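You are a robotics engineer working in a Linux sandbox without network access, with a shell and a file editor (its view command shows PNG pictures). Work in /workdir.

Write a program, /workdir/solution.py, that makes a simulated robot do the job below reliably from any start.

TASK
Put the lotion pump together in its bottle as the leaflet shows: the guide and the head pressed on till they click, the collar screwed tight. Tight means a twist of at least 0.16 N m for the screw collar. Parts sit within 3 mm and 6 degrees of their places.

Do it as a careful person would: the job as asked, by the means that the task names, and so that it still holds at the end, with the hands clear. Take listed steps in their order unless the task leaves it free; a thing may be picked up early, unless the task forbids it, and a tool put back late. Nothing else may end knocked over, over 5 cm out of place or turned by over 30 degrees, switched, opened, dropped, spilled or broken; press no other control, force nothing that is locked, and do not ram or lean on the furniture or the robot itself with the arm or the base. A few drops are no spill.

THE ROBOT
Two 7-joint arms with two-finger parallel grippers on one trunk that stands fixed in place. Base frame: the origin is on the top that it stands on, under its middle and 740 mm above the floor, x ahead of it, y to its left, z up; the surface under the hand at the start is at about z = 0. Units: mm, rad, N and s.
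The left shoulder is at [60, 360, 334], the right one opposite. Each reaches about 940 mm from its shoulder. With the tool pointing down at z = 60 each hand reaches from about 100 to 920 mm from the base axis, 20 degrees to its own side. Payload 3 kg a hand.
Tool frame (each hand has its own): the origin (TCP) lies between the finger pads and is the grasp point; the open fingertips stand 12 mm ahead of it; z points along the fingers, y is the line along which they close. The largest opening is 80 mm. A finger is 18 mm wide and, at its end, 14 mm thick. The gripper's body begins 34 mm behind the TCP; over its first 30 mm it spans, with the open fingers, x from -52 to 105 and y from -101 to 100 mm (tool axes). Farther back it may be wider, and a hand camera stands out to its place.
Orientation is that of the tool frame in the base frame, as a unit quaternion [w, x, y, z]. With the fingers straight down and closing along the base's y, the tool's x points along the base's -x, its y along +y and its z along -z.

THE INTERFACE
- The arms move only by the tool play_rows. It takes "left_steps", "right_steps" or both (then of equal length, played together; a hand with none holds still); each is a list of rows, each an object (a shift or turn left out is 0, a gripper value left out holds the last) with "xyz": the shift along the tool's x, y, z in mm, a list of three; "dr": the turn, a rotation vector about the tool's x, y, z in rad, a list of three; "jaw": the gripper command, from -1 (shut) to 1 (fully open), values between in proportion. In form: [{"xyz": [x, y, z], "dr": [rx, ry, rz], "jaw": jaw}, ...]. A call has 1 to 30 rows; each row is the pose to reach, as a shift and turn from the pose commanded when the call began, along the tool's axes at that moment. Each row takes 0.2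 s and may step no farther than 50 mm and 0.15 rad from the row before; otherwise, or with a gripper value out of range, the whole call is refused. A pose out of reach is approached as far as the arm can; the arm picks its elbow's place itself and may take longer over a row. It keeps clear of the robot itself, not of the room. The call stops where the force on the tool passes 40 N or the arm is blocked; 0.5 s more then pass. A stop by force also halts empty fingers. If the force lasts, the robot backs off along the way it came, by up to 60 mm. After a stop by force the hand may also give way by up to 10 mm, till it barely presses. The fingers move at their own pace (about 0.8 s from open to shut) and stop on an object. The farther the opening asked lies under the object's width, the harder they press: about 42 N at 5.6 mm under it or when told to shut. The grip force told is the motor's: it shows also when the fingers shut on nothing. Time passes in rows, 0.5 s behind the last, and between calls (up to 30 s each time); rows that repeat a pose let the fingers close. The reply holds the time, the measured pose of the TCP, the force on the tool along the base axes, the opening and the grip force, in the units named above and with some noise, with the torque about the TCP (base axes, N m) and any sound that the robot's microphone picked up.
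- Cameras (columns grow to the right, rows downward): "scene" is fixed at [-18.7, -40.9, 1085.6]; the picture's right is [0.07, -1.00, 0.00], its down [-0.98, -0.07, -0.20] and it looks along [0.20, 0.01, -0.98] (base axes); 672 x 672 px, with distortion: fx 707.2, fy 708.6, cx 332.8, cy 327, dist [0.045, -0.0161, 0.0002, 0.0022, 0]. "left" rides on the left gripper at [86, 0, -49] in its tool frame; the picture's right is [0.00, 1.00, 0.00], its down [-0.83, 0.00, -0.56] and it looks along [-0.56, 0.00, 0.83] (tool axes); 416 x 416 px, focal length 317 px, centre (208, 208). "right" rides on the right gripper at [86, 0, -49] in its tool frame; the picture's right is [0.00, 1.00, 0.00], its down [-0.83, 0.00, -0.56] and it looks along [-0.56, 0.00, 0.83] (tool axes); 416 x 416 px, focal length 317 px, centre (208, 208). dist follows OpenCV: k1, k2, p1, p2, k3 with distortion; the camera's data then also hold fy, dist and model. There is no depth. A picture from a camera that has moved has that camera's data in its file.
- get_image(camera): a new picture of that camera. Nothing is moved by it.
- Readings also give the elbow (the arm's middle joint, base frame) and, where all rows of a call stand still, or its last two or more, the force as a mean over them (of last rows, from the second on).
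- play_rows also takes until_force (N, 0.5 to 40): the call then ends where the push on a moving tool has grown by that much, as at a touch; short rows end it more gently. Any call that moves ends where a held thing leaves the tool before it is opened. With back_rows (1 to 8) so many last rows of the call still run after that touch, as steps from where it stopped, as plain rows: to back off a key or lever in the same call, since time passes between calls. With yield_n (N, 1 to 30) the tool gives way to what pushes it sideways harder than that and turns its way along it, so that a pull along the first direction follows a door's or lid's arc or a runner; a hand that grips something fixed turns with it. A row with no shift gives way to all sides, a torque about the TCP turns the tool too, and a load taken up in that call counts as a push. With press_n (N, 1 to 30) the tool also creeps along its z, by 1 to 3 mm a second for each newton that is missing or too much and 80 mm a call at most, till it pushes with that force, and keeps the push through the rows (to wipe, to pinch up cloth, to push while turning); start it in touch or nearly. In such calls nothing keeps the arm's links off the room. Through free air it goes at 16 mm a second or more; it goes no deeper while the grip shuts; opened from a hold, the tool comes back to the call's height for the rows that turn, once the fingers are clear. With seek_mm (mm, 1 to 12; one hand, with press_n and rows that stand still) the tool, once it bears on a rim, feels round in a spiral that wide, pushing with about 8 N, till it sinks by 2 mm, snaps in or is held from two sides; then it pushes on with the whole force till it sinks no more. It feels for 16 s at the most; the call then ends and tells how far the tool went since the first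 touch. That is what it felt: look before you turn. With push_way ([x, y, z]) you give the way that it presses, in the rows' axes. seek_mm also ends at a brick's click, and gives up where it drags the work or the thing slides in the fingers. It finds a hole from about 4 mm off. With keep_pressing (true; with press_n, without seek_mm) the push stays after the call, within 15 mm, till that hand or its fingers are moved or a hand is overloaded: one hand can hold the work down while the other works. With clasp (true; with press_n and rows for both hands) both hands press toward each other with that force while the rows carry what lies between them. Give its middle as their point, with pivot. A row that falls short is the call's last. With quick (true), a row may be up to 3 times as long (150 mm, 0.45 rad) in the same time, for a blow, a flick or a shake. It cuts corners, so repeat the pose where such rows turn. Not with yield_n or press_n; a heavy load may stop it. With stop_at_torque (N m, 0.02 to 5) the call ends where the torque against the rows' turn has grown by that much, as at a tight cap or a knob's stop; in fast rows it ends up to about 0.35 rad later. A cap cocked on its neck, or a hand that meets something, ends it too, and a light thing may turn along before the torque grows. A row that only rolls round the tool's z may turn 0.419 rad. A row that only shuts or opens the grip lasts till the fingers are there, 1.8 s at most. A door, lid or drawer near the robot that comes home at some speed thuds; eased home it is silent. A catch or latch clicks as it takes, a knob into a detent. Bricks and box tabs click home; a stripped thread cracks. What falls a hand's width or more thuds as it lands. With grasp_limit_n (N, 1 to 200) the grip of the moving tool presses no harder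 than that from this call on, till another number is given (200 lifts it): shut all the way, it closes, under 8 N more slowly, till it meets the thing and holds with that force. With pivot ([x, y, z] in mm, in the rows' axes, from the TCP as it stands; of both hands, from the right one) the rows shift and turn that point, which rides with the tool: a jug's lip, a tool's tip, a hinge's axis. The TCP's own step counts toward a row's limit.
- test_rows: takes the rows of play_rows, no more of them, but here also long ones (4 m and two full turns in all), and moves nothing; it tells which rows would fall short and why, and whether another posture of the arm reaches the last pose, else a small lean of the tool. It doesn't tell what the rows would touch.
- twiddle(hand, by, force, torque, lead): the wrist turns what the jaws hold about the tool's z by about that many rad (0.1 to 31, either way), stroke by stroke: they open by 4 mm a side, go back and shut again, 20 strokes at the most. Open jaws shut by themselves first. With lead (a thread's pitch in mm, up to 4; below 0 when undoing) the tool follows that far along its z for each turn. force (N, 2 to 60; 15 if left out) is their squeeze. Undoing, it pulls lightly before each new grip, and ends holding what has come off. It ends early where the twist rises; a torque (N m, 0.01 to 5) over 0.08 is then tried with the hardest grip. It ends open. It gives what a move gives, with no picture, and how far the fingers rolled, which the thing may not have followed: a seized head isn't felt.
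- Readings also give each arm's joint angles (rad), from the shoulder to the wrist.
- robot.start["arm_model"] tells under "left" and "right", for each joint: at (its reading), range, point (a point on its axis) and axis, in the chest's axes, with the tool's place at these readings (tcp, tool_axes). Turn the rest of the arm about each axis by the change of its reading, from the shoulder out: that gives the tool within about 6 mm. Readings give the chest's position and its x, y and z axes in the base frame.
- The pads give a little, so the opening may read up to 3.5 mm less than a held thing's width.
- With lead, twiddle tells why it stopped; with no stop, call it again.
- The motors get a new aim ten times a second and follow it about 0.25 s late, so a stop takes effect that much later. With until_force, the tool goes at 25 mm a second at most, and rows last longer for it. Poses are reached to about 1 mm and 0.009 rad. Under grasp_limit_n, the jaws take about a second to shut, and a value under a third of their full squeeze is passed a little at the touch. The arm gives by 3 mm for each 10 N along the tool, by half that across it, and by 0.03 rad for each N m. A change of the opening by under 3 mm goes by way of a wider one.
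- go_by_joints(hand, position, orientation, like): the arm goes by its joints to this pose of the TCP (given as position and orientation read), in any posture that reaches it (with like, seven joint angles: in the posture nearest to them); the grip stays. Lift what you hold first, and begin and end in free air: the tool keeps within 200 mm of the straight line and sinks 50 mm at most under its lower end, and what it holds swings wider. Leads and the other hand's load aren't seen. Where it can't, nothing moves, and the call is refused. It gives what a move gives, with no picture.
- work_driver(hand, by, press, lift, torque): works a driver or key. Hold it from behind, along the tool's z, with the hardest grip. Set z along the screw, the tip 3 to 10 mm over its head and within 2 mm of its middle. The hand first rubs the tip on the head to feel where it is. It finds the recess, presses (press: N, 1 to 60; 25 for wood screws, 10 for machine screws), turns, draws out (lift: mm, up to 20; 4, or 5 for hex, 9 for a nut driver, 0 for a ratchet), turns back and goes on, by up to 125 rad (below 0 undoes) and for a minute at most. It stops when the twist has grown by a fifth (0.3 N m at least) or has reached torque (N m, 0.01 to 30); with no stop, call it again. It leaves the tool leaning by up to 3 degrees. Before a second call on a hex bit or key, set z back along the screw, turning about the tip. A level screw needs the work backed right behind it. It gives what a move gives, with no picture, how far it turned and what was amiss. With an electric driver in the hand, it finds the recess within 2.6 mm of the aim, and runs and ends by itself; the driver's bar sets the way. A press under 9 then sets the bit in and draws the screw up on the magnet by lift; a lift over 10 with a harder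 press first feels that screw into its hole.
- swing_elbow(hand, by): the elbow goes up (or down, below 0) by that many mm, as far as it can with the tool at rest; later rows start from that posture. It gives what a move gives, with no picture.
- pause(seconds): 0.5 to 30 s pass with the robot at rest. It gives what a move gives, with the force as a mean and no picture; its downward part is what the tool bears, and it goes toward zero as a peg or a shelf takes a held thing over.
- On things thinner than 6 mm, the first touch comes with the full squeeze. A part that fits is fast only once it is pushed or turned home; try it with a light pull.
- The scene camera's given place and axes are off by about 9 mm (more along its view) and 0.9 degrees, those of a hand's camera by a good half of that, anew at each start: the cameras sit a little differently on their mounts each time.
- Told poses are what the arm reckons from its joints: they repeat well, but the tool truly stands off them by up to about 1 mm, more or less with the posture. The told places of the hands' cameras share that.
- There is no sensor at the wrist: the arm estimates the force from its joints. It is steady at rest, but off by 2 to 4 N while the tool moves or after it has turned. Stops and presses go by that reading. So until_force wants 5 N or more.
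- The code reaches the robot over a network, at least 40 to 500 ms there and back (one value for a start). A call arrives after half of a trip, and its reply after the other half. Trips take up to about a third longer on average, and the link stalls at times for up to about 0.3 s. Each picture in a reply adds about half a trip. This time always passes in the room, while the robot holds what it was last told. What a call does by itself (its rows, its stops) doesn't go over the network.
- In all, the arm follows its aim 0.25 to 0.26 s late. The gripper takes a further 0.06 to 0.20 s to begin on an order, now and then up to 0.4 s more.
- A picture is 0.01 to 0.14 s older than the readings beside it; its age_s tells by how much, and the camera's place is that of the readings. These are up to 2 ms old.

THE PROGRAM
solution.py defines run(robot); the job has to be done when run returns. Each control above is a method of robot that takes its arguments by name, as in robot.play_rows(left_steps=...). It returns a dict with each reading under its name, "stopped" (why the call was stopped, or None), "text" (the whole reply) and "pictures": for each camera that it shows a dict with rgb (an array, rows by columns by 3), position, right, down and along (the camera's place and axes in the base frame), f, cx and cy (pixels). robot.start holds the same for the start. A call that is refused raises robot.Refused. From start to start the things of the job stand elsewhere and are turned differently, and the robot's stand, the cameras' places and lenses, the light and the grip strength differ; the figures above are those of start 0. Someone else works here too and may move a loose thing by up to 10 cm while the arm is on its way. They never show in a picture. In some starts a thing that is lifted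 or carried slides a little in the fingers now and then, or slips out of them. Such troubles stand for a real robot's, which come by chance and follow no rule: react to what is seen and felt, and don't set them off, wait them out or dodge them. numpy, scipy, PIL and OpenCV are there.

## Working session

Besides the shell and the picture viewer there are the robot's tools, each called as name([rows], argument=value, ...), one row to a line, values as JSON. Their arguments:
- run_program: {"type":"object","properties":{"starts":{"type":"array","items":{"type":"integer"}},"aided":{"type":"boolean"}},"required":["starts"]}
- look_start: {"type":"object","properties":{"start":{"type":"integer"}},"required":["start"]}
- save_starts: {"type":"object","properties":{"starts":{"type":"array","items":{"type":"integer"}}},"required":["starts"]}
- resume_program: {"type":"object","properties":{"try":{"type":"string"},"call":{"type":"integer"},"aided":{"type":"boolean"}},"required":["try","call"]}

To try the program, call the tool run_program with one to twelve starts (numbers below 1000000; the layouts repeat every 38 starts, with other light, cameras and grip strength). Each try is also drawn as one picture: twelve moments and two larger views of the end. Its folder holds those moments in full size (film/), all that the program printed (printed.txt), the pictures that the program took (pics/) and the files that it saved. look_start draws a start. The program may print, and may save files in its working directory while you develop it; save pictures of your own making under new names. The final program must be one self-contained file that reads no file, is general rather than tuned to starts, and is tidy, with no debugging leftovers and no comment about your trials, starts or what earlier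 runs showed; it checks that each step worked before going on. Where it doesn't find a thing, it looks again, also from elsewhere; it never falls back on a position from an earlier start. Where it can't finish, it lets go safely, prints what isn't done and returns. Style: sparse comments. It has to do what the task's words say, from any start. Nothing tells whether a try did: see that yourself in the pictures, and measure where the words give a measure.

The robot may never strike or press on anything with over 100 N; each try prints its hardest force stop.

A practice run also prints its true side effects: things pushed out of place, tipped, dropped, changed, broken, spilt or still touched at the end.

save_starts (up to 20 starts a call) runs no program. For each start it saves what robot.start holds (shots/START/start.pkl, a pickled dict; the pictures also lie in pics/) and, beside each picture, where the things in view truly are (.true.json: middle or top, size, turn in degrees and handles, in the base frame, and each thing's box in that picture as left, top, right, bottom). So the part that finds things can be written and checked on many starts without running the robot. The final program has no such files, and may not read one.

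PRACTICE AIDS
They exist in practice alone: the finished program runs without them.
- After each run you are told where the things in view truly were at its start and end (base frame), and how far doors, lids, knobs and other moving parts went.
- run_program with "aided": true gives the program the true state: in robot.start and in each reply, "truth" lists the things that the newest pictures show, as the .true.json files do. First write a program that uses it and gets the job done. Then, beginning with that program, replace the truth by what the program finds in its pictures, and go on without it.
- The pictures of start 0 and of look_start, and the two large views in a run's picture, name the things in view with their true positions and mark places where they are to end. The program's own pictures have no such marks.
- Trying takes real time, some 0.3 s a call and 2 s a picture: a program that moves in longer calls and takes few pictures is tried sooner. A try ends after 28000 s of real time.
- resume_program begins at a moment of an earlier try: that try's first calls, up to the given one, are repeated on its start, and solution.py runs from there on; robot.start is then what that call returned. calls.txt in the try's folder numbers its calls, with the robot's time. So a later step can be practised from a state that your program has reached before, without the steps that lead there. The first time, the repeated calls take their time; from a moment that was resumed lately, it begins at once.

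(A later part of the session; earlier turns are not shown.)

```bash
cd /workdir; cat src/60_arm.py src/70_rig.py
```

```text
# Moving

class Arm:
    def __init__(self, rig, side):
        self.rig, self.side = rig, side
        self.chain = Chain(rig.reply['arm_model'][side], rig.reply['chest position'])
        self.outward = np.sign(self.chain.shoulder[1])
        self.rest = np.array([-0.4 * self.outward, -0.7, 0.9 * self.outward, 2.1, 0, 1.5, 0]) * self.chain.signs
        self.mount, self.aim, self.haven = CAMERA, self.T, self.T
        self.part = self.held = self.source = None

    def read(self, name):
        return np.array(self.rig.reply[f'{self.side}_{name}'])

    @property
    def q(self):
        return self.read('joint angles')

    @property
    def opening(self):
        return float(self.read('opening'))

    @property
    def twist(self):
        return self.read('torque')[2]

    @property
    def T(self):
        return pose(Rotation.from_quat(np.roll(self.read('orientation'), -1)).as_matrix(), self.read('position'))

    @property
    def tip(self):
        """The fingers and what they hold, as spheres."""
        load = np.pad(apply(self.held, SHAPES[self.part].corners), ((0, 0), (0, 1))) if self.part else np.zeros((0, 4))
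        return np.vstack([fingers(self.opening), load])

    def as_solids(self, q):
        upper, fore, _, tool = self.chain.frames(q)
        hinge = pose(about(2, q[0] * self.chain.signs[0]) @ about(0, np.pi / 2), self.chain.shoulder)
        return ([cylinder(100, 130, 390, *self.chain.shoulder[:2])] + placed(hinge, [cylinder(100, -165, 165)])
                + placed(upper, [cylinder(105, -316, 0, -82.5), box(-110, 90, -140, 140, -90, 90)])
                + placed(fore, [box(-90, 90, -150, 150, -384, 90)]) + placed(tool, [box(-90, 140, -135, 135, -320, 40)]))

    def clearance(self, q, solids, tip):
        upper, fore, _, tool = self.chain.frames(q)
        hand = np.vstack([PALM, tip])
        room = np.minimum.reduce([gap(solids, tool, hand), gap(solids, fore, WRIST) - 5, gap(solids, upper, ELBOW) - 5,
                                  tool[..., 0, 3] + 100, fore[..., 0, 3] + 200])
        hinge = about(2, q[..., 0] * self.chain.signs[0])[..., None, :, 1]
        body = np.concatenate([carried(upper, SHOULDER), self.chain.shoulder + hinge * [[-70], [70]]], -2)
        near = np.concatenate([carried(tool, hand), carried(fore, WRIST[:5])], -2)
        sizes = np.r_[hand[:, 3], WRIST[:5, 3]][:, None] + np.r_[SHOULDER[:, 3], 62, 62]
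        return np.minimum(room, (norm(near[..., None, :] - body[..., None, :, :]) - sizes).min((-1, -2)) - 15)

    def strain(self, q):
        """How awkward postures are: twisted, or close to a limit or a singularity."""
        slack = np.maximum(np.minimum(q - self.chain.low, self.chain.high - q) * [1, 1, 1, 2, 1, 1, 1] - 0.06, 1e-4)
        return (0.12 * q[..., 2] ** 2 + 0.08 * q[..., 4] ** 2 + (0.08 / slack).max(-1)
                + 4 * np.maximum(1.05 - q[..., 3], 0) + 0.5 * np.maximum(np.abs(q[..., 1]) - 1, 0)
                + 6 * np.maximum(np.abs(q[..., 0] + q[..., 2]) - 2.8, 0))

    def plan(self, paths, solids, tip, margin=0.7, keep=5):
        """For each short path of tool poses, the best posture to begin it in and its cost."""
        paths = np.asarray(paths)
        postures, costs = np.zeros((len(paths), 7)), np.full(len(paths), np.inf)
        q, index = self.chain.postures(paths[:, 0])
        travel = 0.12 * np.abs(q - self.q).max(-1, initial=0)
        order = np.lexsort((self.strain(q) + travel, index))
        rank = np.arange(len(order)) - np.searchsorted(index[order], index[order])
        order = order[np.isin(rank, [0, 2, 5, 9, 14, 20, 28, 38][:keep])]
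        first, index, travel = q[order], index[order], travel[order]
        q, worst = first, np.zeros(len(first))
        for step in range(paths.shape[1]):
            if step:
                q = self.chain.follow(q, paths[index, step])
            worst = np.maximum(worst, self.strain(q))
            fine = worst < 4
            fine[fine] = self.clearance(q[fine], solids, tip) > (margin if step else max(margin, 6))
            q, first, index, travel, worst = (v[fine] for v in (q, first, index, travel, worst))
        for k in np.argsort(-worst - travel):
            postures[index[k]], costs[index[k]] = first[k], worst[k] + travel[k]
        return postures, costs

    def can_slide(self, poses, solids):
        """Which of the nearby poses the tool can move to from where it is."""
        q = self.chain.follow(np.tile(self.q, (len(poses), 1)), poses, 5)
        fine = self.strain(q) < 5
        fine[fine] = self.clearance(q[fine], solids, self.tip) > 6
        return fine

    def route(self, goal, solids, margin=22):
        """Postures leading to the goal, clear all the way: straight, or through two growing trees."""
        start, tip, chance = self.q, self.tip, self.rig.chance
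        ends = self.clearance(np.array([start, goal]), solids, tip)

        def advance(a, b):
            """The last posture that is clear on the line from a to b."""
            q = np.linspace(a, b, int(np.abs(b - a).max() / 0.03) + 3)
            leeway = ends - 2 + 100 * np.abs(q[:, None] - [start, goal]).max(-1)
            return q[np.cumprod(self.clearance(q, solids, tip)[1:] > np.minimum(margin, leeway.min(-1))[1:]).sum()]

        def free(a, b):
            return np.allclose(advance(a, b), b)

        if free(start, goal):
            return [goal]
        trees = [[[start]], [[goal]]]
        for tree in trees:
            T = self.chain.tool(tree[0][0])
            for way in (EZ, -T[:3, 2], unit(EZ + EX), EX):
                path = tree[0]
                for rise in (40, 90, 150, 220):
                    q = self.chain.follow(path[-1], shift(*way * rise) @ T, 5)
                    if not (self.chain.slack(q) > 0.03 and free(path[-1], q)):
                        break
                    path = path + [q]
                    tree.append(path)
        pairs = sorted(itertools.product(*trees), key=lambda pair: len(pair[0] + pair[1]))
        found = next((a + b[::-1] for a, b in pairs if free(a[-1], b[-1])), None)
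        for attempt in range(0 if found else 700):
            aim = chance.dirichlet([0.5, 0.5, 0.3]) @ [start, goal, self.rest] + chance.normal(0, 0.25 + attempt / 900, 7)
            aim = aim.clip(self.chain.low + 0.1, self.chain.high - 0.1)
            for tree in trees[::1 - 2 * (attempt % 2)]:
                path = tree[np.argmin(norm((np.array([p[-1] for p in tree]) - aim) * [3, 3, 3, 3, 1, 1, 1]))]
                aim = advance(path[-1], aim)
                tree.append(path + [aim])
            if np.allclose(trees[0][-1][-1], trees[1][-1][-1]):
                found = trees[0][-1] + trees[1][-1][-2::-1]
                break
        if not found and margin > 8:
            return self.route(goal, solids, 8)
        if not found:
            raise Trouble('no clear way for the arm')
        kept = [0]
        while kept[-1] < len(found) - 1:
            here = kept[-1]
            kept.append(next(k for k in range(len(found) - 1, here, -1) if k == here + 1 or free(found[here], found[k])))
        return [found[k] for k in kept[1:]]

    def go(self, goal, solids):
        if np.abs(goal - self.q).max() > 0.004:
            for q in self.route(goal, solids):
                self.swing(q)
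        self.haven = self.aim

    def swing(self, goal):
        """A straight move in joint space, in legs short enough for the robot to take them as they are."""
        line = self.chain.tool(np.linspace(self.q, goal, 21))[:, :3, 3]
        if (norm(line - np.linspace(line[0], line[-1], 21)).max() > 120
                or line[:, 2].min() < min(line[0, 2], line[-1, 2]) - 30):
            self.swing((self.q + goal) / 2)
            return self.swing(goal)
        T = self.chain.tool(goal)
        try:
            reply = self.rig.call('go_by_joints', hand=self.side, position=T[:3, 3].tolist(), like=goal.tolist(),
                                  orientation=np.roll(Rotation.from_matrix(T[:3, :3]).as_quat(), 1).tolist())
        except Refusal:
            if np.abs(goal - self.q).max() > 0.5:
                self.swing((self.q + goal) / 2)
                return self.swing(goal)
            return self.move(T)
        self.aim = self.haven = T
        if reply['stopped']:
            self.aim = self.haven = self.T
            raise Trouble(f"a move was stopped ({reply['stopped']})")

    def play(self, rows, **options):
        return self.rig.call('play_rows', **{f'{self.side}_steps': rows}, **options)

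    def rows(self, T, stride=20, pace=0.12):
        step = inv(self.aim) @ T
        d, w = step[:3, 3], turn_of(step[:3, :3])
        count = min(int(max(norm(d) / stride, norm(w) / pace)) + 1, 30)
        return [{'xyz': (d * k / count).tolist(), 'dr': (w * k / count).tolist()} for k in range(1, count + 1)]

    def can_reach(self, T):
        return 'fall short' not in self.rig.call('test_rows', **{f'{self.side}_steps': self.rows(T)})['text']

    def move(self, T, stride=20, pace=0.12, **stops):
        """A straight move of the tool to the pose T; tells whether one of the stops ended it."""
        reply = self.play(self.rows(T, stride, pace), **stops)
        miss, short = self.T[:3, 3] - T[:3, 3], 'out of reach' in reply['text']
        self.aim = self.T if reply['stopped'] or short else shift(*miss[:2] / 4) @ T
        if reply['stopped'] and not stops or short and norm(pose_gap(self.T, T)) > 2:
            raise Trouble(f"a move fell short ({reply['stopped'] or 'out of reach'})")
        return bool(reply['stopped'])

    def lift(self, height, stride=20):
        self.move(shift(z=height) @ self.aim, stride)

    def withdraw(self, solids, least=0):
        """Goes straight up for as long as there is room, and no less than `least`."""
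        heights = np.arange(max(least, 15), 91, 15)
        fine = np.cumprod(self.can_slide(raised(self.aim, *heights), solids) | (heights <= least))
        self.lift((heights * fine).max())
        self.haven = self.aim

    def grip(self, opening):
        self.play([{'jaw': float(np.clip(opening / 40 - 1, -1, 1))}])
        return self.opening


# Looking round. A lookout is a camera place, yaw and lean for the left arm; the right arm mirrors it.

LOOKOUTS = [((330, 520, 470), 0.9, 0.62), ((450, 400, 470), 0, 0.55), ((485, 120, 470), -0.2, 0.45), ((320, 270, 450), 0.9, 0.6),
            ((290, 50, 430), -1.3, 0.55), ((140, 140, 440), -1.6, 0.75), ((200, 60, 420), -0.6, 0.95)]
UNSEEN = [box(-100, 800, -850, 850, 0, 200), box(480, 800, -850, 850, 0, 275)]
EASIEST_FIRST = FIXTURES + ('bottle', 'collar', 'head', 'tube', 'plunger', 'barrel', 'guide', 'spring', 'ball')


class Rig:
    """The robot together with what it knows of the table."""

    def __init__(self, robot):
        self.robot, self.reply, self.heard = robot, robot.start, []
        self.chance = np.random.default_rng(0)
        self.arms = [Arm(self, 'left'), Arm(self, 'right')]
        self.scene, self.leads, self.stack = Scene(), {}, ['holder']
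        self.busy, self.surveys, self.tried = None, 0, []

    def call(self, name, **arguments):
        try:
            reply = getattr(self.robot, name)(**arguments)
        except self.robot.Refused as refusal:
            raise Refusal(f'{name} was refused ({refusal})') from None
        self.reply = {**self.reply, **reply}
        self.heard += [sound for sound in ('pop', 'snap') if sound in str(reply.get('heard'))]
        for arm in self.arms:
            if arm.part and (arm.opening < 4 or 'left the tool' in str(reply.get('stopped'))):
                name, arm.part = arm.part, None
                arm.aim = arm.haven = arm.T
                arm.grip(20)
                raise Trouble(f'the {name} slipped out of the fingers')
        return reply

    def other(self, arm):
        return self.arms[arm is self.arms[0]]

    def obstacles(self, arm, but=()):
        return ROOM + self.scene.solids(but) + self.other(arm).as_solids(self.other(arm).rest)

    def wake(self):
        for arm in self.arms:
            x, y, z = arm.T[:3, 3]
            arm.move(pose(arm.T[:3, :3], (min(x, 650), y, max(z, 400))), 45)
        for arm in self.arms:
            arm.go(arm.rest, ROOM + UNSEEN + self.other(arm).as_solids(self.other(arm).q))

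    def park(self):
        if self.busy:
            self.busy.go(self.busy.rest, self.obstacles(self.busy))
            self.busy = None

    def take_up(self, arm):
        """One arm works at a time while the other waits at rest."""
        if self.busy is not arm:
            self.park()
            self.busy = arm

    def go(self, arm, q, also=()):
        self.take_up(arm)
        arm.go(q, self.obstacles(arm) + list(also))

    def look(self, arm):
        view = View(arm, self.call('get_image', camera=arm.side)['pictures'][arm.side], arm.opening)
        if arm.part:
            view.hand += placed(view.tool @ arm.held, SHAPES[arm.part].solids)
        return view

    def tour(self, arm):
        """Pictures of the table from all lookouts, which shift and sink on later tours."""
        views = []
        for place, yaw, lean in LOOKOUTS:
            stray = self.chance.uniform(-1, 1, (12, 4)) * [45, 45, 60, 0.4] - [0, 0, 40, 0]
            stray[0] *= self.surveys > 1
            R = pointing(yaw * arm.outward + stray[:, 3], lean)
            tools = pose(R, np.multiply(place, (1, arm.outward, 1)) + stray[:, :3] - R @ CAMERA[:3, 3])
            postures, costs = arm.plan(tools[:, None], self.obstacles(arm) + UNSEEN, arm.tip, margin=15, keep=8)
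            if costs.min() < np.inf:
                self.go(arm, postures[np.argmax(costs < np.inf)], UNSEEN)
                views.append(self.look(arm))
        if not self.surveys:
            arm.grip(25)
            views.append(self.look(arm))
            arm.grip(80)
        return views

    def survey(self):
        """Looks over the whole table and finds everything on it anew."""
        self.park()
        views = [view for arm in self.arms for view in self.tour(arm)]
        if not self.surveys:
            calibrate(views)
        self.surveys += 1
        before, self.scene.where = self.scene.where, {}
        for name in EASIEST_FIRST:
            if name in self.stack[1:] or name in [arm.part for arm in self.arms]:
                continue
            poses, scores = self.scene.search(name, views)
            self.scene.where[name] = poses[0]
            self.leads[name] = varied(SHAPES[name], poses[scores >= min(scores[0], 0.5 * scores[0])], 4)
            if name in FIXTURES:
                self.scene.where[name] = self.scene.refine(name, poses[0], views)
            if name == 'holder':
                for part in self.stack[1:]:
                    self.scene.where[part] = self.scene.where[name] @ inv(before[name]) @ before[part]

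    def look_from(self, R, eyes, costs, count):
        """Pictures from the cheapest camera places that differ enough in their way of looking."""
        tools, rays, views = pose(R, eyes - R @ CAMERA[:3, 3]), R @ CAMERA[:3, 2], []
        plans = [arm.plan(tools[:, None], self.obstacles(arm), arm.tip, margin=15) for arm in self.arms]
        costs = costs + np.array([cost for _, cost in plans])
        for _ in range(count):
            side, k = np.unravel_index(np.argmin(costs + [[0.4 * (arm is not self.busy)] for arm in self.arms]), costs.shape)
            if costs[side, k] == np.inf:
                raise Trouble('there is no place to look from')
            costs[:, rays @ rays[k] > 0.87] += 5
            self.go(self.arms[side], plans[side][0][k])
            views.append(self.look(self.arms[side]))
        return views

    def look_at(self, name, T, top=False):
        shape = SHAPES[name]
        yaw, lean, extra = grid(all_round(20), (-0.45, -0.2, 1.35) if top else (-0.25, 0.05, 0.3, 0.9, 1.15), (0, 70, 150))
        R = pointing(yaw, lean)
        aim = apply(T, (shape.height - 8) * EZ) if top else shape.centre(T)
        eyes = aim - R @ CAMERA[:3, 2] * (140 + 0.8 * shape.size + extra)[:, None]
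        points = apply(T, shape.corners)
        hidden = first_hit(self.scene.solids([name], above=9.5) + POST + ARM_BASES, points, eyes[:, None] - points) < 1
        return self.look_from(R, eyes, extra / 150 + 4 * hidden.mean(-1), 2)

    def inspect(self, name, T):
        """The likeness and pose of a loose part, seen from close to where it is thought to be."""
        shape = SHAPES[name]
        for _ in range(2):
            lead, views = T, self.look_at(name, T)
            poses, scores = self.scene.search(name, views, near=lead, blur=2.5)
            T = self.scene.refine(name, poses[0], views)
            if scores[0] < 0.12 or norm(shape.centre(T) - shape.centre(lead)) < 20:
                break
            self.scene.where[name] = T
        return scores[0], T

    def locate(self, name):
        """Finds a loose part, going over the whole table again where needed; tells whether it did."""
        sure = 0.17 if SHAPES[name].shiny else 0.3
        for attempt in range(name not in self.scene.where, 3):
            if attempt:
                self.survey()
            finds = []
            for lead in self.leads[name] if attempt else [self.scene.where[name]]:
                finds.append(self.inspect(name, lead))
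                if finds[-1][0] > sure:
                    break
            score, T = max(finds, key=lambda find: find[0])
            if score > (sure / 2 if attempt else sure):
                self.scene.where[name] = T
                return True
        del self.scene.where[name]
        return False
```

```bash
cd /workdir; cat src/00_math.py src/10_kin.py src/20_solids.py src/30_shapes.py
```

```text
"""Assembles the lotion pump in its bottle. Lengths in mm, angles in rad, base frame."""
import copy
import itertools
from collections import namedtuple

import cv2
import numpy as np
from scipy.ndimage import map_coordinates, maximum_filter
from scipy.spatial.transform import Rotation

EX, EY, EZ = np.eye(3)
ORIGIN = np.zeros(3)
DOWN = np.diag([-1.0, 1.0, -1.0])


class Trouble(Exception):
    """A step did not work."""


class Refusal(Trouble):
    """The robot did not take an order."""


def norm(v):
    return np.linalg.norm(v, axis=-1)


def unit(v):
    return v / np.maximum(norm(v), 1e-9)[..., None]


def turn(vector):
    return Rotation.from_rotvec(vector).as_matrix()


def turn_of(R):
    return Rotation.from_matrix(R).as_rotvec()


def turn_onto(a, b):
    return turn(unit(np.cross(a, b)) * np.arctan2(norm(np.cross(a, b)), a @ b))


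def about(axis, angle):
    angle = np.asarray(angle, float)
    i, j = (axis + 1) % 3, (axis + 2) % 3
    R = np.zeros(angle.shape + (3, 3))
    R[..., axis, axis] = 1
    R[..., i, i] = R[..., j, j] = np.cos(angle)
    R[..., j, i] = np.sin(angle)
    R[..., i, j] = -R[..., j, i]
    return R


def pose(R=np.eye(3), p=(0, 0, 0)):
    R, p = np.asarray(R, float), np.asarray(p, float)
    T = np.zeros(np.broadcast_shapes(R.shape[:-2], p.shape[:-1]) + (4, 4))
    T[..., :3, :3], T[..., :3, 3], T[..., 3, 3] = R, p, 1
    return T


def shift(x=0, y=0, z=0):
    return pose(p=(x, y, z))


def raised(T, *heights):
    return np.stack([shift(z=height) @ T for height in heights], -3)


def inv(T):
    return np.linalg.inv(T)


def apply(T, points):
    return np.asarray(points, float) @ T[:3, :3].T + T[:3, 3]


def wrap(angle):
    return (angle + np.pi) % (2 * np.pi) - np.pi


def grid(*ranges):
    return [values.ravel() for values in np.meshgrid(*ranges, indexing='ij')]


def all_round(count):
    return np.arange(count) * 2 * np.pi / count


def pointing(yaw, lean):
    """The tool's axes when it points down, leaning so that its camera rises."""
    return about(2, yaw) @ about(1, lean) @ DOWN


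# Arm kinematics

UPPER_ARM = np.array([82.5, 0, 316])
FOREARM = np.array([-82.5, 0, 384])
WRIST_TO_TCP = np.array([-88.0, 0, 207])


class Chain:
    def __init__(self, model, chest):
        self.shoulder = np.add(model['point'][0], chest)
        self.low, self.high = np.array(model['range']).T
        self.signs = np.ones(7)
        self.signs[::2] = np.sign(model['axis'][0][2])

    def frames(self, q):
        """Poses of the upper arm, forearm, wrist and tool."""
        q = np.moveaxis(q * self.signs, -1, 0)
        upper = about(2, q[0]) @ about(1, q[1]) @ about(2, q[2])
        fore = upper @ about(1, q[3])
        rolled = fore @ about(2, q[4])
        bent = rolled @ about(1, q[5])
        elbow = self.shoulder + upper @ UPPER_ARM
        wrist = elbow + fore @ FOREARM
        return (pose(upper, elbow), pose(rolled, wrist), pose(bent, wrist),
                pose(bent @ about(2, q[6]), wrist + bent @ WRIST_TO_TCP))

    def tool(self, q):
        return self.frames(q)[3]

    def slack(self, q):
        return np.minimum(q - self.low, self.high - q).min(-1)

    def postures(self, T, step=0.06):
        """Joint angles that reach the poses T, and the index of the pose that each reaches."""
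        T = np.reshape(T, (-1, 1, 4, 4))
        q7 = np.arange(self.low[6], self.high[6], step) * self.signs[6]
        bent = T[..., :3, :3] @ about(2, -q7)
        back = np.einsum('...ji,...j', bent, self.shoulder - T[..., :3, 3]) + WRIST_TO_TCP
        a, b = norm(UPPER_ARM), norm(FOREARM)
        with np.errstate(invalid='ignore'):
            q4 = np.arccos((norm(back) ** 2 - a * a - b * b) / (2 * a * b)) + np.arccos(UPPER_ARM @ FOREARM / (a * b))
            seen = -(about(1, -q4) @ UPPER_ARM + FOREARM)
            spread = np.arccos(seen[..., 2] / np.hypot(back[..., 0], back[..., 2]))
        index, column = np.nonzero(np.isfinite(spread))
        bent, back, q4, seen, spread = (v[index, column] for v in (bent, back, q4, seen, spread))
        found = []
        for wrist_side in (1, -1):
            q6 = wrist_side * spread - np.arctan2(back[:, 0], back[:, 2])
            w = np.einsum('nij,nj->ni', about(1, q6), back)
            q5 = np.arctan2(0, seen[:, 0]) - np.arctan2(w[:, 1], w[:, 0])
            U = bent @ about(1, -q6) @ about(2, -q5) @ about(1, -q4)
            for s in (1, -1):
                q = wrap(np.stack([np.arctan2(s * U[:, 1, 2], s * U[:, 0, 2]), s * np.arccos(U[:, 2, 2].clip(-1, 1)),
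                                   np.arctan2(s * U[:, 2, 1], -s * U[:, 2, 0]), q4, q5, q6], 1))
                found.append(np.c_[q, q7[column]] * self.signs)
        q, index = np.concatenate(found), np.tile(index, 4)
        within = self.slack(q) > 0
        return q[within], index[within]

    def jacobian(self, q):
        T = self.tool(q[..., None, :] + np.vstack([np.zeros(7), 1e-5 * np.eye(7)]))
        return T[..., 0, :, :], np.swapaxes(pose_gap(T[..., :1, :, :], T[..., 1:, :, :]), -1, -2) / 1e-5

    def follow(self, q, T, rounds=3):
        """The postures next to q that reach the nearby poses T; NaN where there is none."""
        for _ in range(rounds):
            here, J = self.jacobian(q)
            Jt = np.swapaxes(J, -1, -2)
            step = (Jt @ np.linalg.solve(J @ Jt + 25 * np.eye(6), pose_gap(here, T)[..., None]))[..., 0]
            q = q + step.clip(-0.3, 0.3)
        return np.where((norm(pose_gap(self.tool(q), T)) < 1)[..., None], q, np.nan)


def pose_gap(A, B):
    """Shift and small turn from A to B, the turn weighted as at a 300 mm lever."""
    twist = np.cross(A[..., :3, :3], B[..., :3, :3], axis=-2).sum(-1) / 2
    return np.concatenate([B[..., :3, 3] - A[..., :3, 3], 300 * twist], -1)


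# Obstacles are prisms (pose, half sizes, corner radius); the arm is a set of spheres (x, y, z, radius).

def box(x0, x1, y0, y1, z0, z1):
    return shift((x0 + x1) / 2, (y0 + y1) / 2, (z0 + z1) / 2), np.array([x1 - x0, y1 - y0, z1 - z0]) / 2, 0


def cylinder(radius, z0, z1, x=0, y=0):
    return shift(x, y, (z0 + z1) / 2), np.array([0, 0, z1 - z0]) / 2, radius


def placed(T, solids):
    return [(T @ S, half, radius) for S, half, radius in solids]


def distance(solids, points, horizon=130):
    """Distance from each point to the nearest solid, capped at the horizon."""
    flat = np.reshape(points, (-1, 3)).T.astype(np.float32, order='C')
    nearest = np.full(flat.shape[1], horizon, np.float32)
    if not flat.size:
        return nearest.reshape(np.shape(points)[:-1])
    low, high = flat.min(1), flat.max(1)
    for T, half, radius in solids:
        if norm(T[:3, 3] - T[:3, 3].clip(low, high)) > norm(half) + radius + horizon:
            continue
        T = T.astype(np.float32)
        x, y, z = np.abs(T[:3, :3].T @ (flat - T[:3, 3:])) - half[:, None].astype(np.float32)
        side = np.sqrt(np.maximum(x, 0) ** 2 + np.maximum(y, 0) ** 2) + np.minimum(np.maximum(x, y), 0) - radius
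        d = np.sqrt(np.maximum(side, 0) ** 2 + np.maximum(z, 0) ** 2) + np.minimum(np.maximum(side, z), 0)
        np.minimum(nearest, d, out=nearest)
    return nearest.reshape(np.shape(points)[:-1])


def carried(T, spheres):
    return spheres[:, :3] @ np.swapaxes(T[..., :3, :3], -1, -2) + T[..., None, :3, 3]


def gap(solids, T, spheres):
    return (distance(solids, carried(T, spheres)) - spheres[:, 3]).min(-1)


TABLE = [box(-150, 800, -850, 850, -200, 0)]
WALLS = [box(725, 1200, -1000, 1000, 0, 1500), box(-600, 800, 880, 1200, 0, 1500), box(-600, 800, -1200, -880, 0, 1500),
         box(-600, 800, -1000, 1000, 900, 1500)]
POST = [cylinder(48, 0, 62), cylinder(30, 0, 90), box(-105, 70, -26, 26, 82, 106), cylinder(24, 0, 1200, -10),
        box(-200, 60, -110, 110, 780, 1200)]
ARM_BASES = [solid for y in (360, -360) for solid in (
    cylinder(70, 0, 390, 60, y), cylinder(88, 0, 150, 56, y), box(-110, 85, y - 108, y + 108, 0, 110))]
KEEP_OFF = [cylinder(55, 0, 66), box(-600, -20, -24, 24, 0, 1200), cylinder(105, 0, 160, 59, 356), cylinder(105, 0, 160, 59, -356),
            cylinder(86, 0, 390, 60, 360), cylinder(86, 0, 390, 60, -360)]
LAMP = [box(-80, 90, -1050, -555, 0, 460)]
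ROOM = TABLE + WALLS + LAMP + POST + ARM_BASES + KEEP_OFF

PALM = np.array([(0, y, -55, 21) for y in range(-84, 85, 21)] + [(0, y, -90, 23) for y in range(-80, 81, 40)]
                + [(x, y, -39, 5) for x in (-14, 14) for y in range(-96, 97, 16)]
                + [(-48, y, z, 6) for y in (-12, 12) for z in (-47, -75)] + [(-37, 0, -61, 16), (58, 0, -78, 14)]
                + [(92, -7, -61, 20), (92, 7, -61, 20), (-14, -66, -126, 22), (14, -66, -126, 22), (0, 75, -108, 20)]
                + [(0, 0, z, 48) for z in (-140, -195, -250)], float)
WRIST = np.array([(0, 70, 0, 55), (0, -70, 0, 55), (0, 70, -100, 42), (0, -70, -100, 42), (0, 0, 0, 58),
                  (0, 0, -200, 75), (0, 0, -290, 62)], float)
ELBOW = np.array([(0, 55, 0, 62), (0, -55, 0, 62)], float)
SHOULDER = np.array([(-82.5, 0, -60, 64), (-82.5, 0, -150, 66), (-82.5, 0, -235, 80)], float)


def fingers(opening):
    one = [(x, y, z, 1) for x in (-8, 8) for y in (1, 13) for z in (11, -5)] + [(0, 1, 11, 1), (-8, 1, 3, 1), (8, 1, 3, 1)]
    one += [(-3, 7, 5, 7), (3, 7, 5, 7), (0, 17, -14, 10), (0, 20, -27, 11)]
    return np.array([(x, s * (opening / 2 + y), z, r) for s in (1, -1) for x, y, z, r in one])


def first_hit(solids, origins, rays, swell=0):
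    """For each ray, the multiple of it at which it enters a solid; infinite where it enters none."""
    nearest = np.full(np.broadcast_shapes(np.shape(origins), np.shape(rays))[:-1], np.inf)
    for T, half, radius in solids:
        o = np.moveaxis((origins - T[:3, 3]) @ T[:3, :3], -1, 0)
        d = np.moveaxis(rays @ T[:3, :3], -1, 0) + 1e-9
        spans = [(-o[k] / d[k], (half[k] + swell) / np.abs(d[k])) for k in ((2,) if radius else (0, 1, 2))]
        if radius:
            flat = d[0] ** 2 + d[1] ** 2
            inside = flat * (radius + swell) ** 2 - (o[0] * d[1] - o[1] * d[0]) ** 2
            spans.append((-(o[0] * d[0] + o[1] * d[1]) / flat, np.sign(inside) * np.sqrt(np.abs(inside)) / flat))
        enter = np.maximum.reduce([middle - reach for middle, reach in spans]).clip(0)
        leave = np.minimum.reduce([middle + reach for middle, reach in spans])
        nearest = np.where((enter < leave) & (enter < nearest), enter, nearest)
    return nearest


# An outline is a list of short pieces: centre, direction times length, signed radius, side that it must face.

def ring(radius, height, x=0, y=0, weight=1):
    angle = all_round(int(8 + radius))
    pieces = np.zeros((len(angle), 10))
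    pieces[:, :3] = about(2, angle)[:, :, 0] * radius + [x, y, height]
    pieces[:, 3:6] = about(2, angle)[:, :, 1] * radius * angle[1] * weight
    return pieces


def rod(p, q, radius=0, facing=(0, 0, 0), weight=1, count=0):
    step = np.subtract(q, p)
    count = count or int(1 + 0.9 * norm(step) ** 0.55)
    return np.array([[*(p + step * (k + 0.5) / count), *(step * weight / count), r, *facing]
                     for k in range(count) for r in {radius, -radius}])


def wall(radius, low, high, x=0, y=0, weight=1):
    return rod((x, y, low), (x, y, high), radius, weight=weight)


def loop(corners, weight=1):
    return np.vstack([rod(p, q, weight=weight) for p, q in zip(corners, corners[1:] + corners[:1])])


def frame(x, y, height, weight=1):
    return loop([(-x, -y, height), (x, -y, height), (x, y, height), (-x, y, height)], weight)


def rounded_box(half, height, radius):
    pieces = []
    for a, b, c in ((EX, EY, EZ), (EY, EZ, EX), (EZ, EX, EY)):
        for side in (b + c, b - c, c - b, -b - c):
            ends = [(side + way) * np.subtract(half, radius) + height * EZ for way in (a, -a)]
            pieces.append(rod(*ends, radius, unit(side)))
    return np.vstack(pieces)


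class Shape:
    """A thing's solids, visible outline, coloured spots and resting tilts; its origin is the middle of its foot."""

    def __init__(self, solids, outline, spots, tilts=(0,), period=0, rolls=0):
        self.solids, self.pieces, self.period = solids, np.vstack(outline), period
        self.spots = {tone: np.array(points, float)[:, :3] for tone, points in spots.items()}
        self.shiny = 'glinting' in spots
        self.rests = about(0, np.radians(tilts)) @ about(2, np.radians(rolls))
        self.hull = np.vstack([apply(T, np.vstack([ring(radius, z)[:, :3] for z in (-half[2], half[2])]) if radius
                                     else half * list(itertools.product((-1, 1), repeat=3))) for T, half, radius in solids])
        self.corners = np.vstack([apply(T, about(2, all_round(6))[:, :, 0] * radius + half * z if radius
                                        else half * list(itertools.product((-1, 1), (-1, 1), [z])))
                                  for T, half, radius in solids for z in ((-1, 0, 1) if half[2] > 15 else (-1, 1))])
        self.height = self.hull[:, 2].max()
        self.middle = self.height / 2 * EZ
        self.size = norm(self.hull - self.middle).max()

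    @staticmethod
    def joined(members):
        solids = [solid for shape, T in members for solid in placed(T, shape.solids)]
        return Shape(solids, [np.c_[apply(T, p[:, :3]), p[:, 3:6] @ T[:3, :3].T, p[:, 6], p[:, 7:] @ T[:3, :3].T]
                              for shape, T in members for p in [shape.pieces]], {})

    def centre(self, poses):
        return poses[..., :3, 3] + poses[..., :3, :3] @ self.middle

    def postures(self):
        """For each resting tilt, poses turned all round with their middle over the origin."""
        for rest in self.rests:
            count = 1 if not self.period and abs(rest[2, 2]) > 0.99 else int(min(14 + self.size / 2, 100))
            R = about(2, all_round(count)) @ rest
            yield pose(R, -R @ self.middle * [1, 1, 0] - (self.hull @ rest[2]).min() * EZ)

    def outline(self, eyes):
        """Points and directions of the outline as seen from each eye; hidden pieces get no length."""
        centre, along, radius, facing = np.split(self.pieces, [3, 6, 7], axis=1)
        across = np.cross(unit(along), eyes[:, None] - centre)
        near = np.minimum(np.abs(radius) / (norm(across)[..., None] + 1e-9), 1)
        out = np.sign(radius) * np.sqrt(1 - near ** 2) * unit(across) + near * np.cross(unit(across), unit(along))
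        points = centre + np.abs(radius) * out
        shown = (near[..., 0] < 1) & ((out * facing).sum(-1) >= 0.7 * norm(facing))
        shown &= np.isinf(first_hit(self.solids, points, eyes[:, None] - points, -0.1)) | (norm(facing) > 0)
        used = shown.any(0)
        return points[:, used], (along * shown[..., None])[:, used]


class MirrorBall(Shape):
    def outline(self, eyes):
        """The ball's rim and the horizon that it reflects."""
        back = unit(eyes - self.middle)[:, None]
        level = unit(self.pieces[:, :3])
        curves = self.middle + self.height / 2 * np.array([unit(np.cross(back, level)), unit(back + level)])
        along = (np.roll(curves, -1, 2) - np.roll(curves, 1, 2)) / 2
        return np.concatenate(curves, 1), np.concatenate(along, 1)


def axis_spots(*heights):
    return np.outer(heights, EZ)


def board(x, y, pegs):
    return Shape([box(-x, x, -y, y, 0, 9)] + [cylinder(r, 9, top, u, v) for u, v, r, _, top in pegs],
                 [frame(x, y, 9), frame(x, y, 0, 0.5)] + [ring(r, top, u, v) for u, v, *radii, top in pegs for r in radii if r],
                 {'wood': [(u * x, v * y, 9) for u in (-0.9, -0.3, 0.3, 0.9) for v in (-0.9, -0.3, 0.3, 0.9)]},
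                 period=2 * np.pi)


SLANT = pose(about(1, -1.08))
SHAPES = {
    'holder': Shape(
        [box(-75, 75, -55, 55, 0, 10), box(-75, -48.5, -55, 55, 0, 38), box(48.5, 75, -55, 55, 0, 38),
         box(-75, 75, -55, -28, 0, 38), box(-75, 75, 28, 55, 0, 38)],
        [frame(75, 55, 38), frame(48.5, 28, 38), frame(75, 55, 10.5), frame(48.5, 28, 10.5)],
        {'green': np.vstack([frame(68, 48, 36)[::3], frame(55, 34, 36)[::3]])}, period=np.pi),
    'large board': board(95, 110, [(-55, -20, 18, 14.2, 39), (10, -20, 8.8, 5, 39)]),
    'small board': board(85, 100, [(-45, 50, 14.3, 10.6, 19.5), (-50, -60, 7, 4, 18.5), (5, -60, 5.6, 0, 22.5)]),
    'leaflet': Shape(
        placed(SLANT, [box(0, 303, -215, 215, -6, 0)]) + [box(8, 195, -215, 215, -5, 5), box(135, 195, -215, 215, 0, 240)],
        [loop([apply(SLANT, (v, u, 0)) for v, u in ((0, -210), (0, 210), (300, 210), (300, -210))])],
        {'edgy': apply(SLANT, [(v, u, 0) for v in (30, 60, 90) for u in range(-190, 191, 38)]),
         'green': apply(SLANT, [(20, u, 0) for u in range(-190, -55, 13)])}, period=2 * np.pi),
    'bottle': Shape(
        [box(-47.5, 47.5, -27, 27, 0, 112), cylinder(17.5, 112, 134)],
        [rounded_box((47.5, 27, 55.8), 55.8, 5.5), ring(17.5, 134), ring(14.3, 134), wall(17.5, 113, 133)]
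        + [loop([(-35.2, y, 76), (35.2, y, 76), (35.2, y, 86), (-35.2, y, 86)]) for y in (-27, 27)],
        {'edgy': np.vstack([ring(15, 130)[::4, :3], [(x, y, 78) for x in (-30, 0, 30) for y in (-27, 27)]])}, (0, 90), np.pi),
    'barrel': Shape(
        [cylinder(9.3, 0, 8), cylinder(13, 8, 86), cylinder(17.5, 70, 73)],
        [ring(9.3, 0, weight=0.5), ring(13, 8, weight=0.5), wall(13, 8, 70), ring(17.5, 70), ring(17.5, 73), wall(13, 73, 86),
         ring(13, 86), ring(11.2, 86)],
        {'edgy': axis_spots(8, 40, 70, 84)}, (0, 86, 180)),
    'tube': Shape(
        [cylinder(4.5, 0, 65), cylinder(10, 65, 76)],
        [ring(4.5, 0), wall(4.5, 0, 64), ring(10, 65), wall(10, 65, 76), ring(10, 76), ring(7.15, 76)],
        {'blue': ring(7, 71)[::4]}, (0, 85, 180)),
    'ball': MirrorBall([cylinder(4.2, 1.9, 10.1), cylinder(0.1, 0, 12)], [ring(8, 0)], {'glinting': axis_spots(7)}),
    'spring': Shape(
        [cylinder(9.25, 0, 40)],
        [ring(9.25, 0.5), ring(7.3, 0, weight=0.5), wall(9.25, 0.5, 39.5), ring(9.25, 39.5), ring(7.3, 40, weight=0.5)],
        {'glinting': np.vstack([ring(4, height)[::3] for height in (4, 14, 26, 36)])}, (0, 90)),
    'plunger': Shape(
        [cylinder(8, 0, 1.3), cylinder(10, 1.3, 12), cylinder(6, 12, 62)],
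        [ring(10, 1.3), wall(10, 1.3, 12), ring(10, 12), ring(6, 12), wall(6, 12, 60), ring(4.9, 62)],
        {'orange': ring(8, 8)[::4]}, (0, 95, 180)),
    'guide': Shape(
        [cylinder(10.2, 0, 8), cylinder(13, 8, 18)],
        [ring(7, 0), ring(10.2, 1, weight=0.5), wall(10.2, 1, 8), ring(13, 8), wall(13, 8, 18), ring(13, 18), ring(6.4, 18)],
        {'edgy': ring(12, 14)[::4]}, (0, 66, 90, 180)),
    'collar': Shape(
        [cylinder(21.4, 0, 21), cylinder(20, 21, 22)],
        [ring(18.5, 0, weight=0.5), ring(21.4, 0), wall(21.4, 0, 21), ring(21.4, 21), ring(13.6, 22)],
        {'dark': ring(16, 12)[::3]}, (0, 90, 180)),
    'head': Shape(
        [cylinder(13, 0, 19), cylinder(16, 19, 22), cylinder(6, 22, 24), box(0, 57, -2.6, 2.6, 16, 21)],
        [ring(6.3, 0), ring(13, 0), wall(13, 0, 10), ring(16, 19), wall(16, 19, 22), ring(16, 22), rod((17, 0, 18.8), (50, 0, 18.4), 3.8)],
        {'dark': [(-8, 0, 14), (0, 8, 14), (0, -8, 14), (25, 0, 18), (38, 0, 18), (50, 0, 17)]},
        (0, 81, -81, 180), 2 * np.pi, (0, -13, 13, 0)),
}
```

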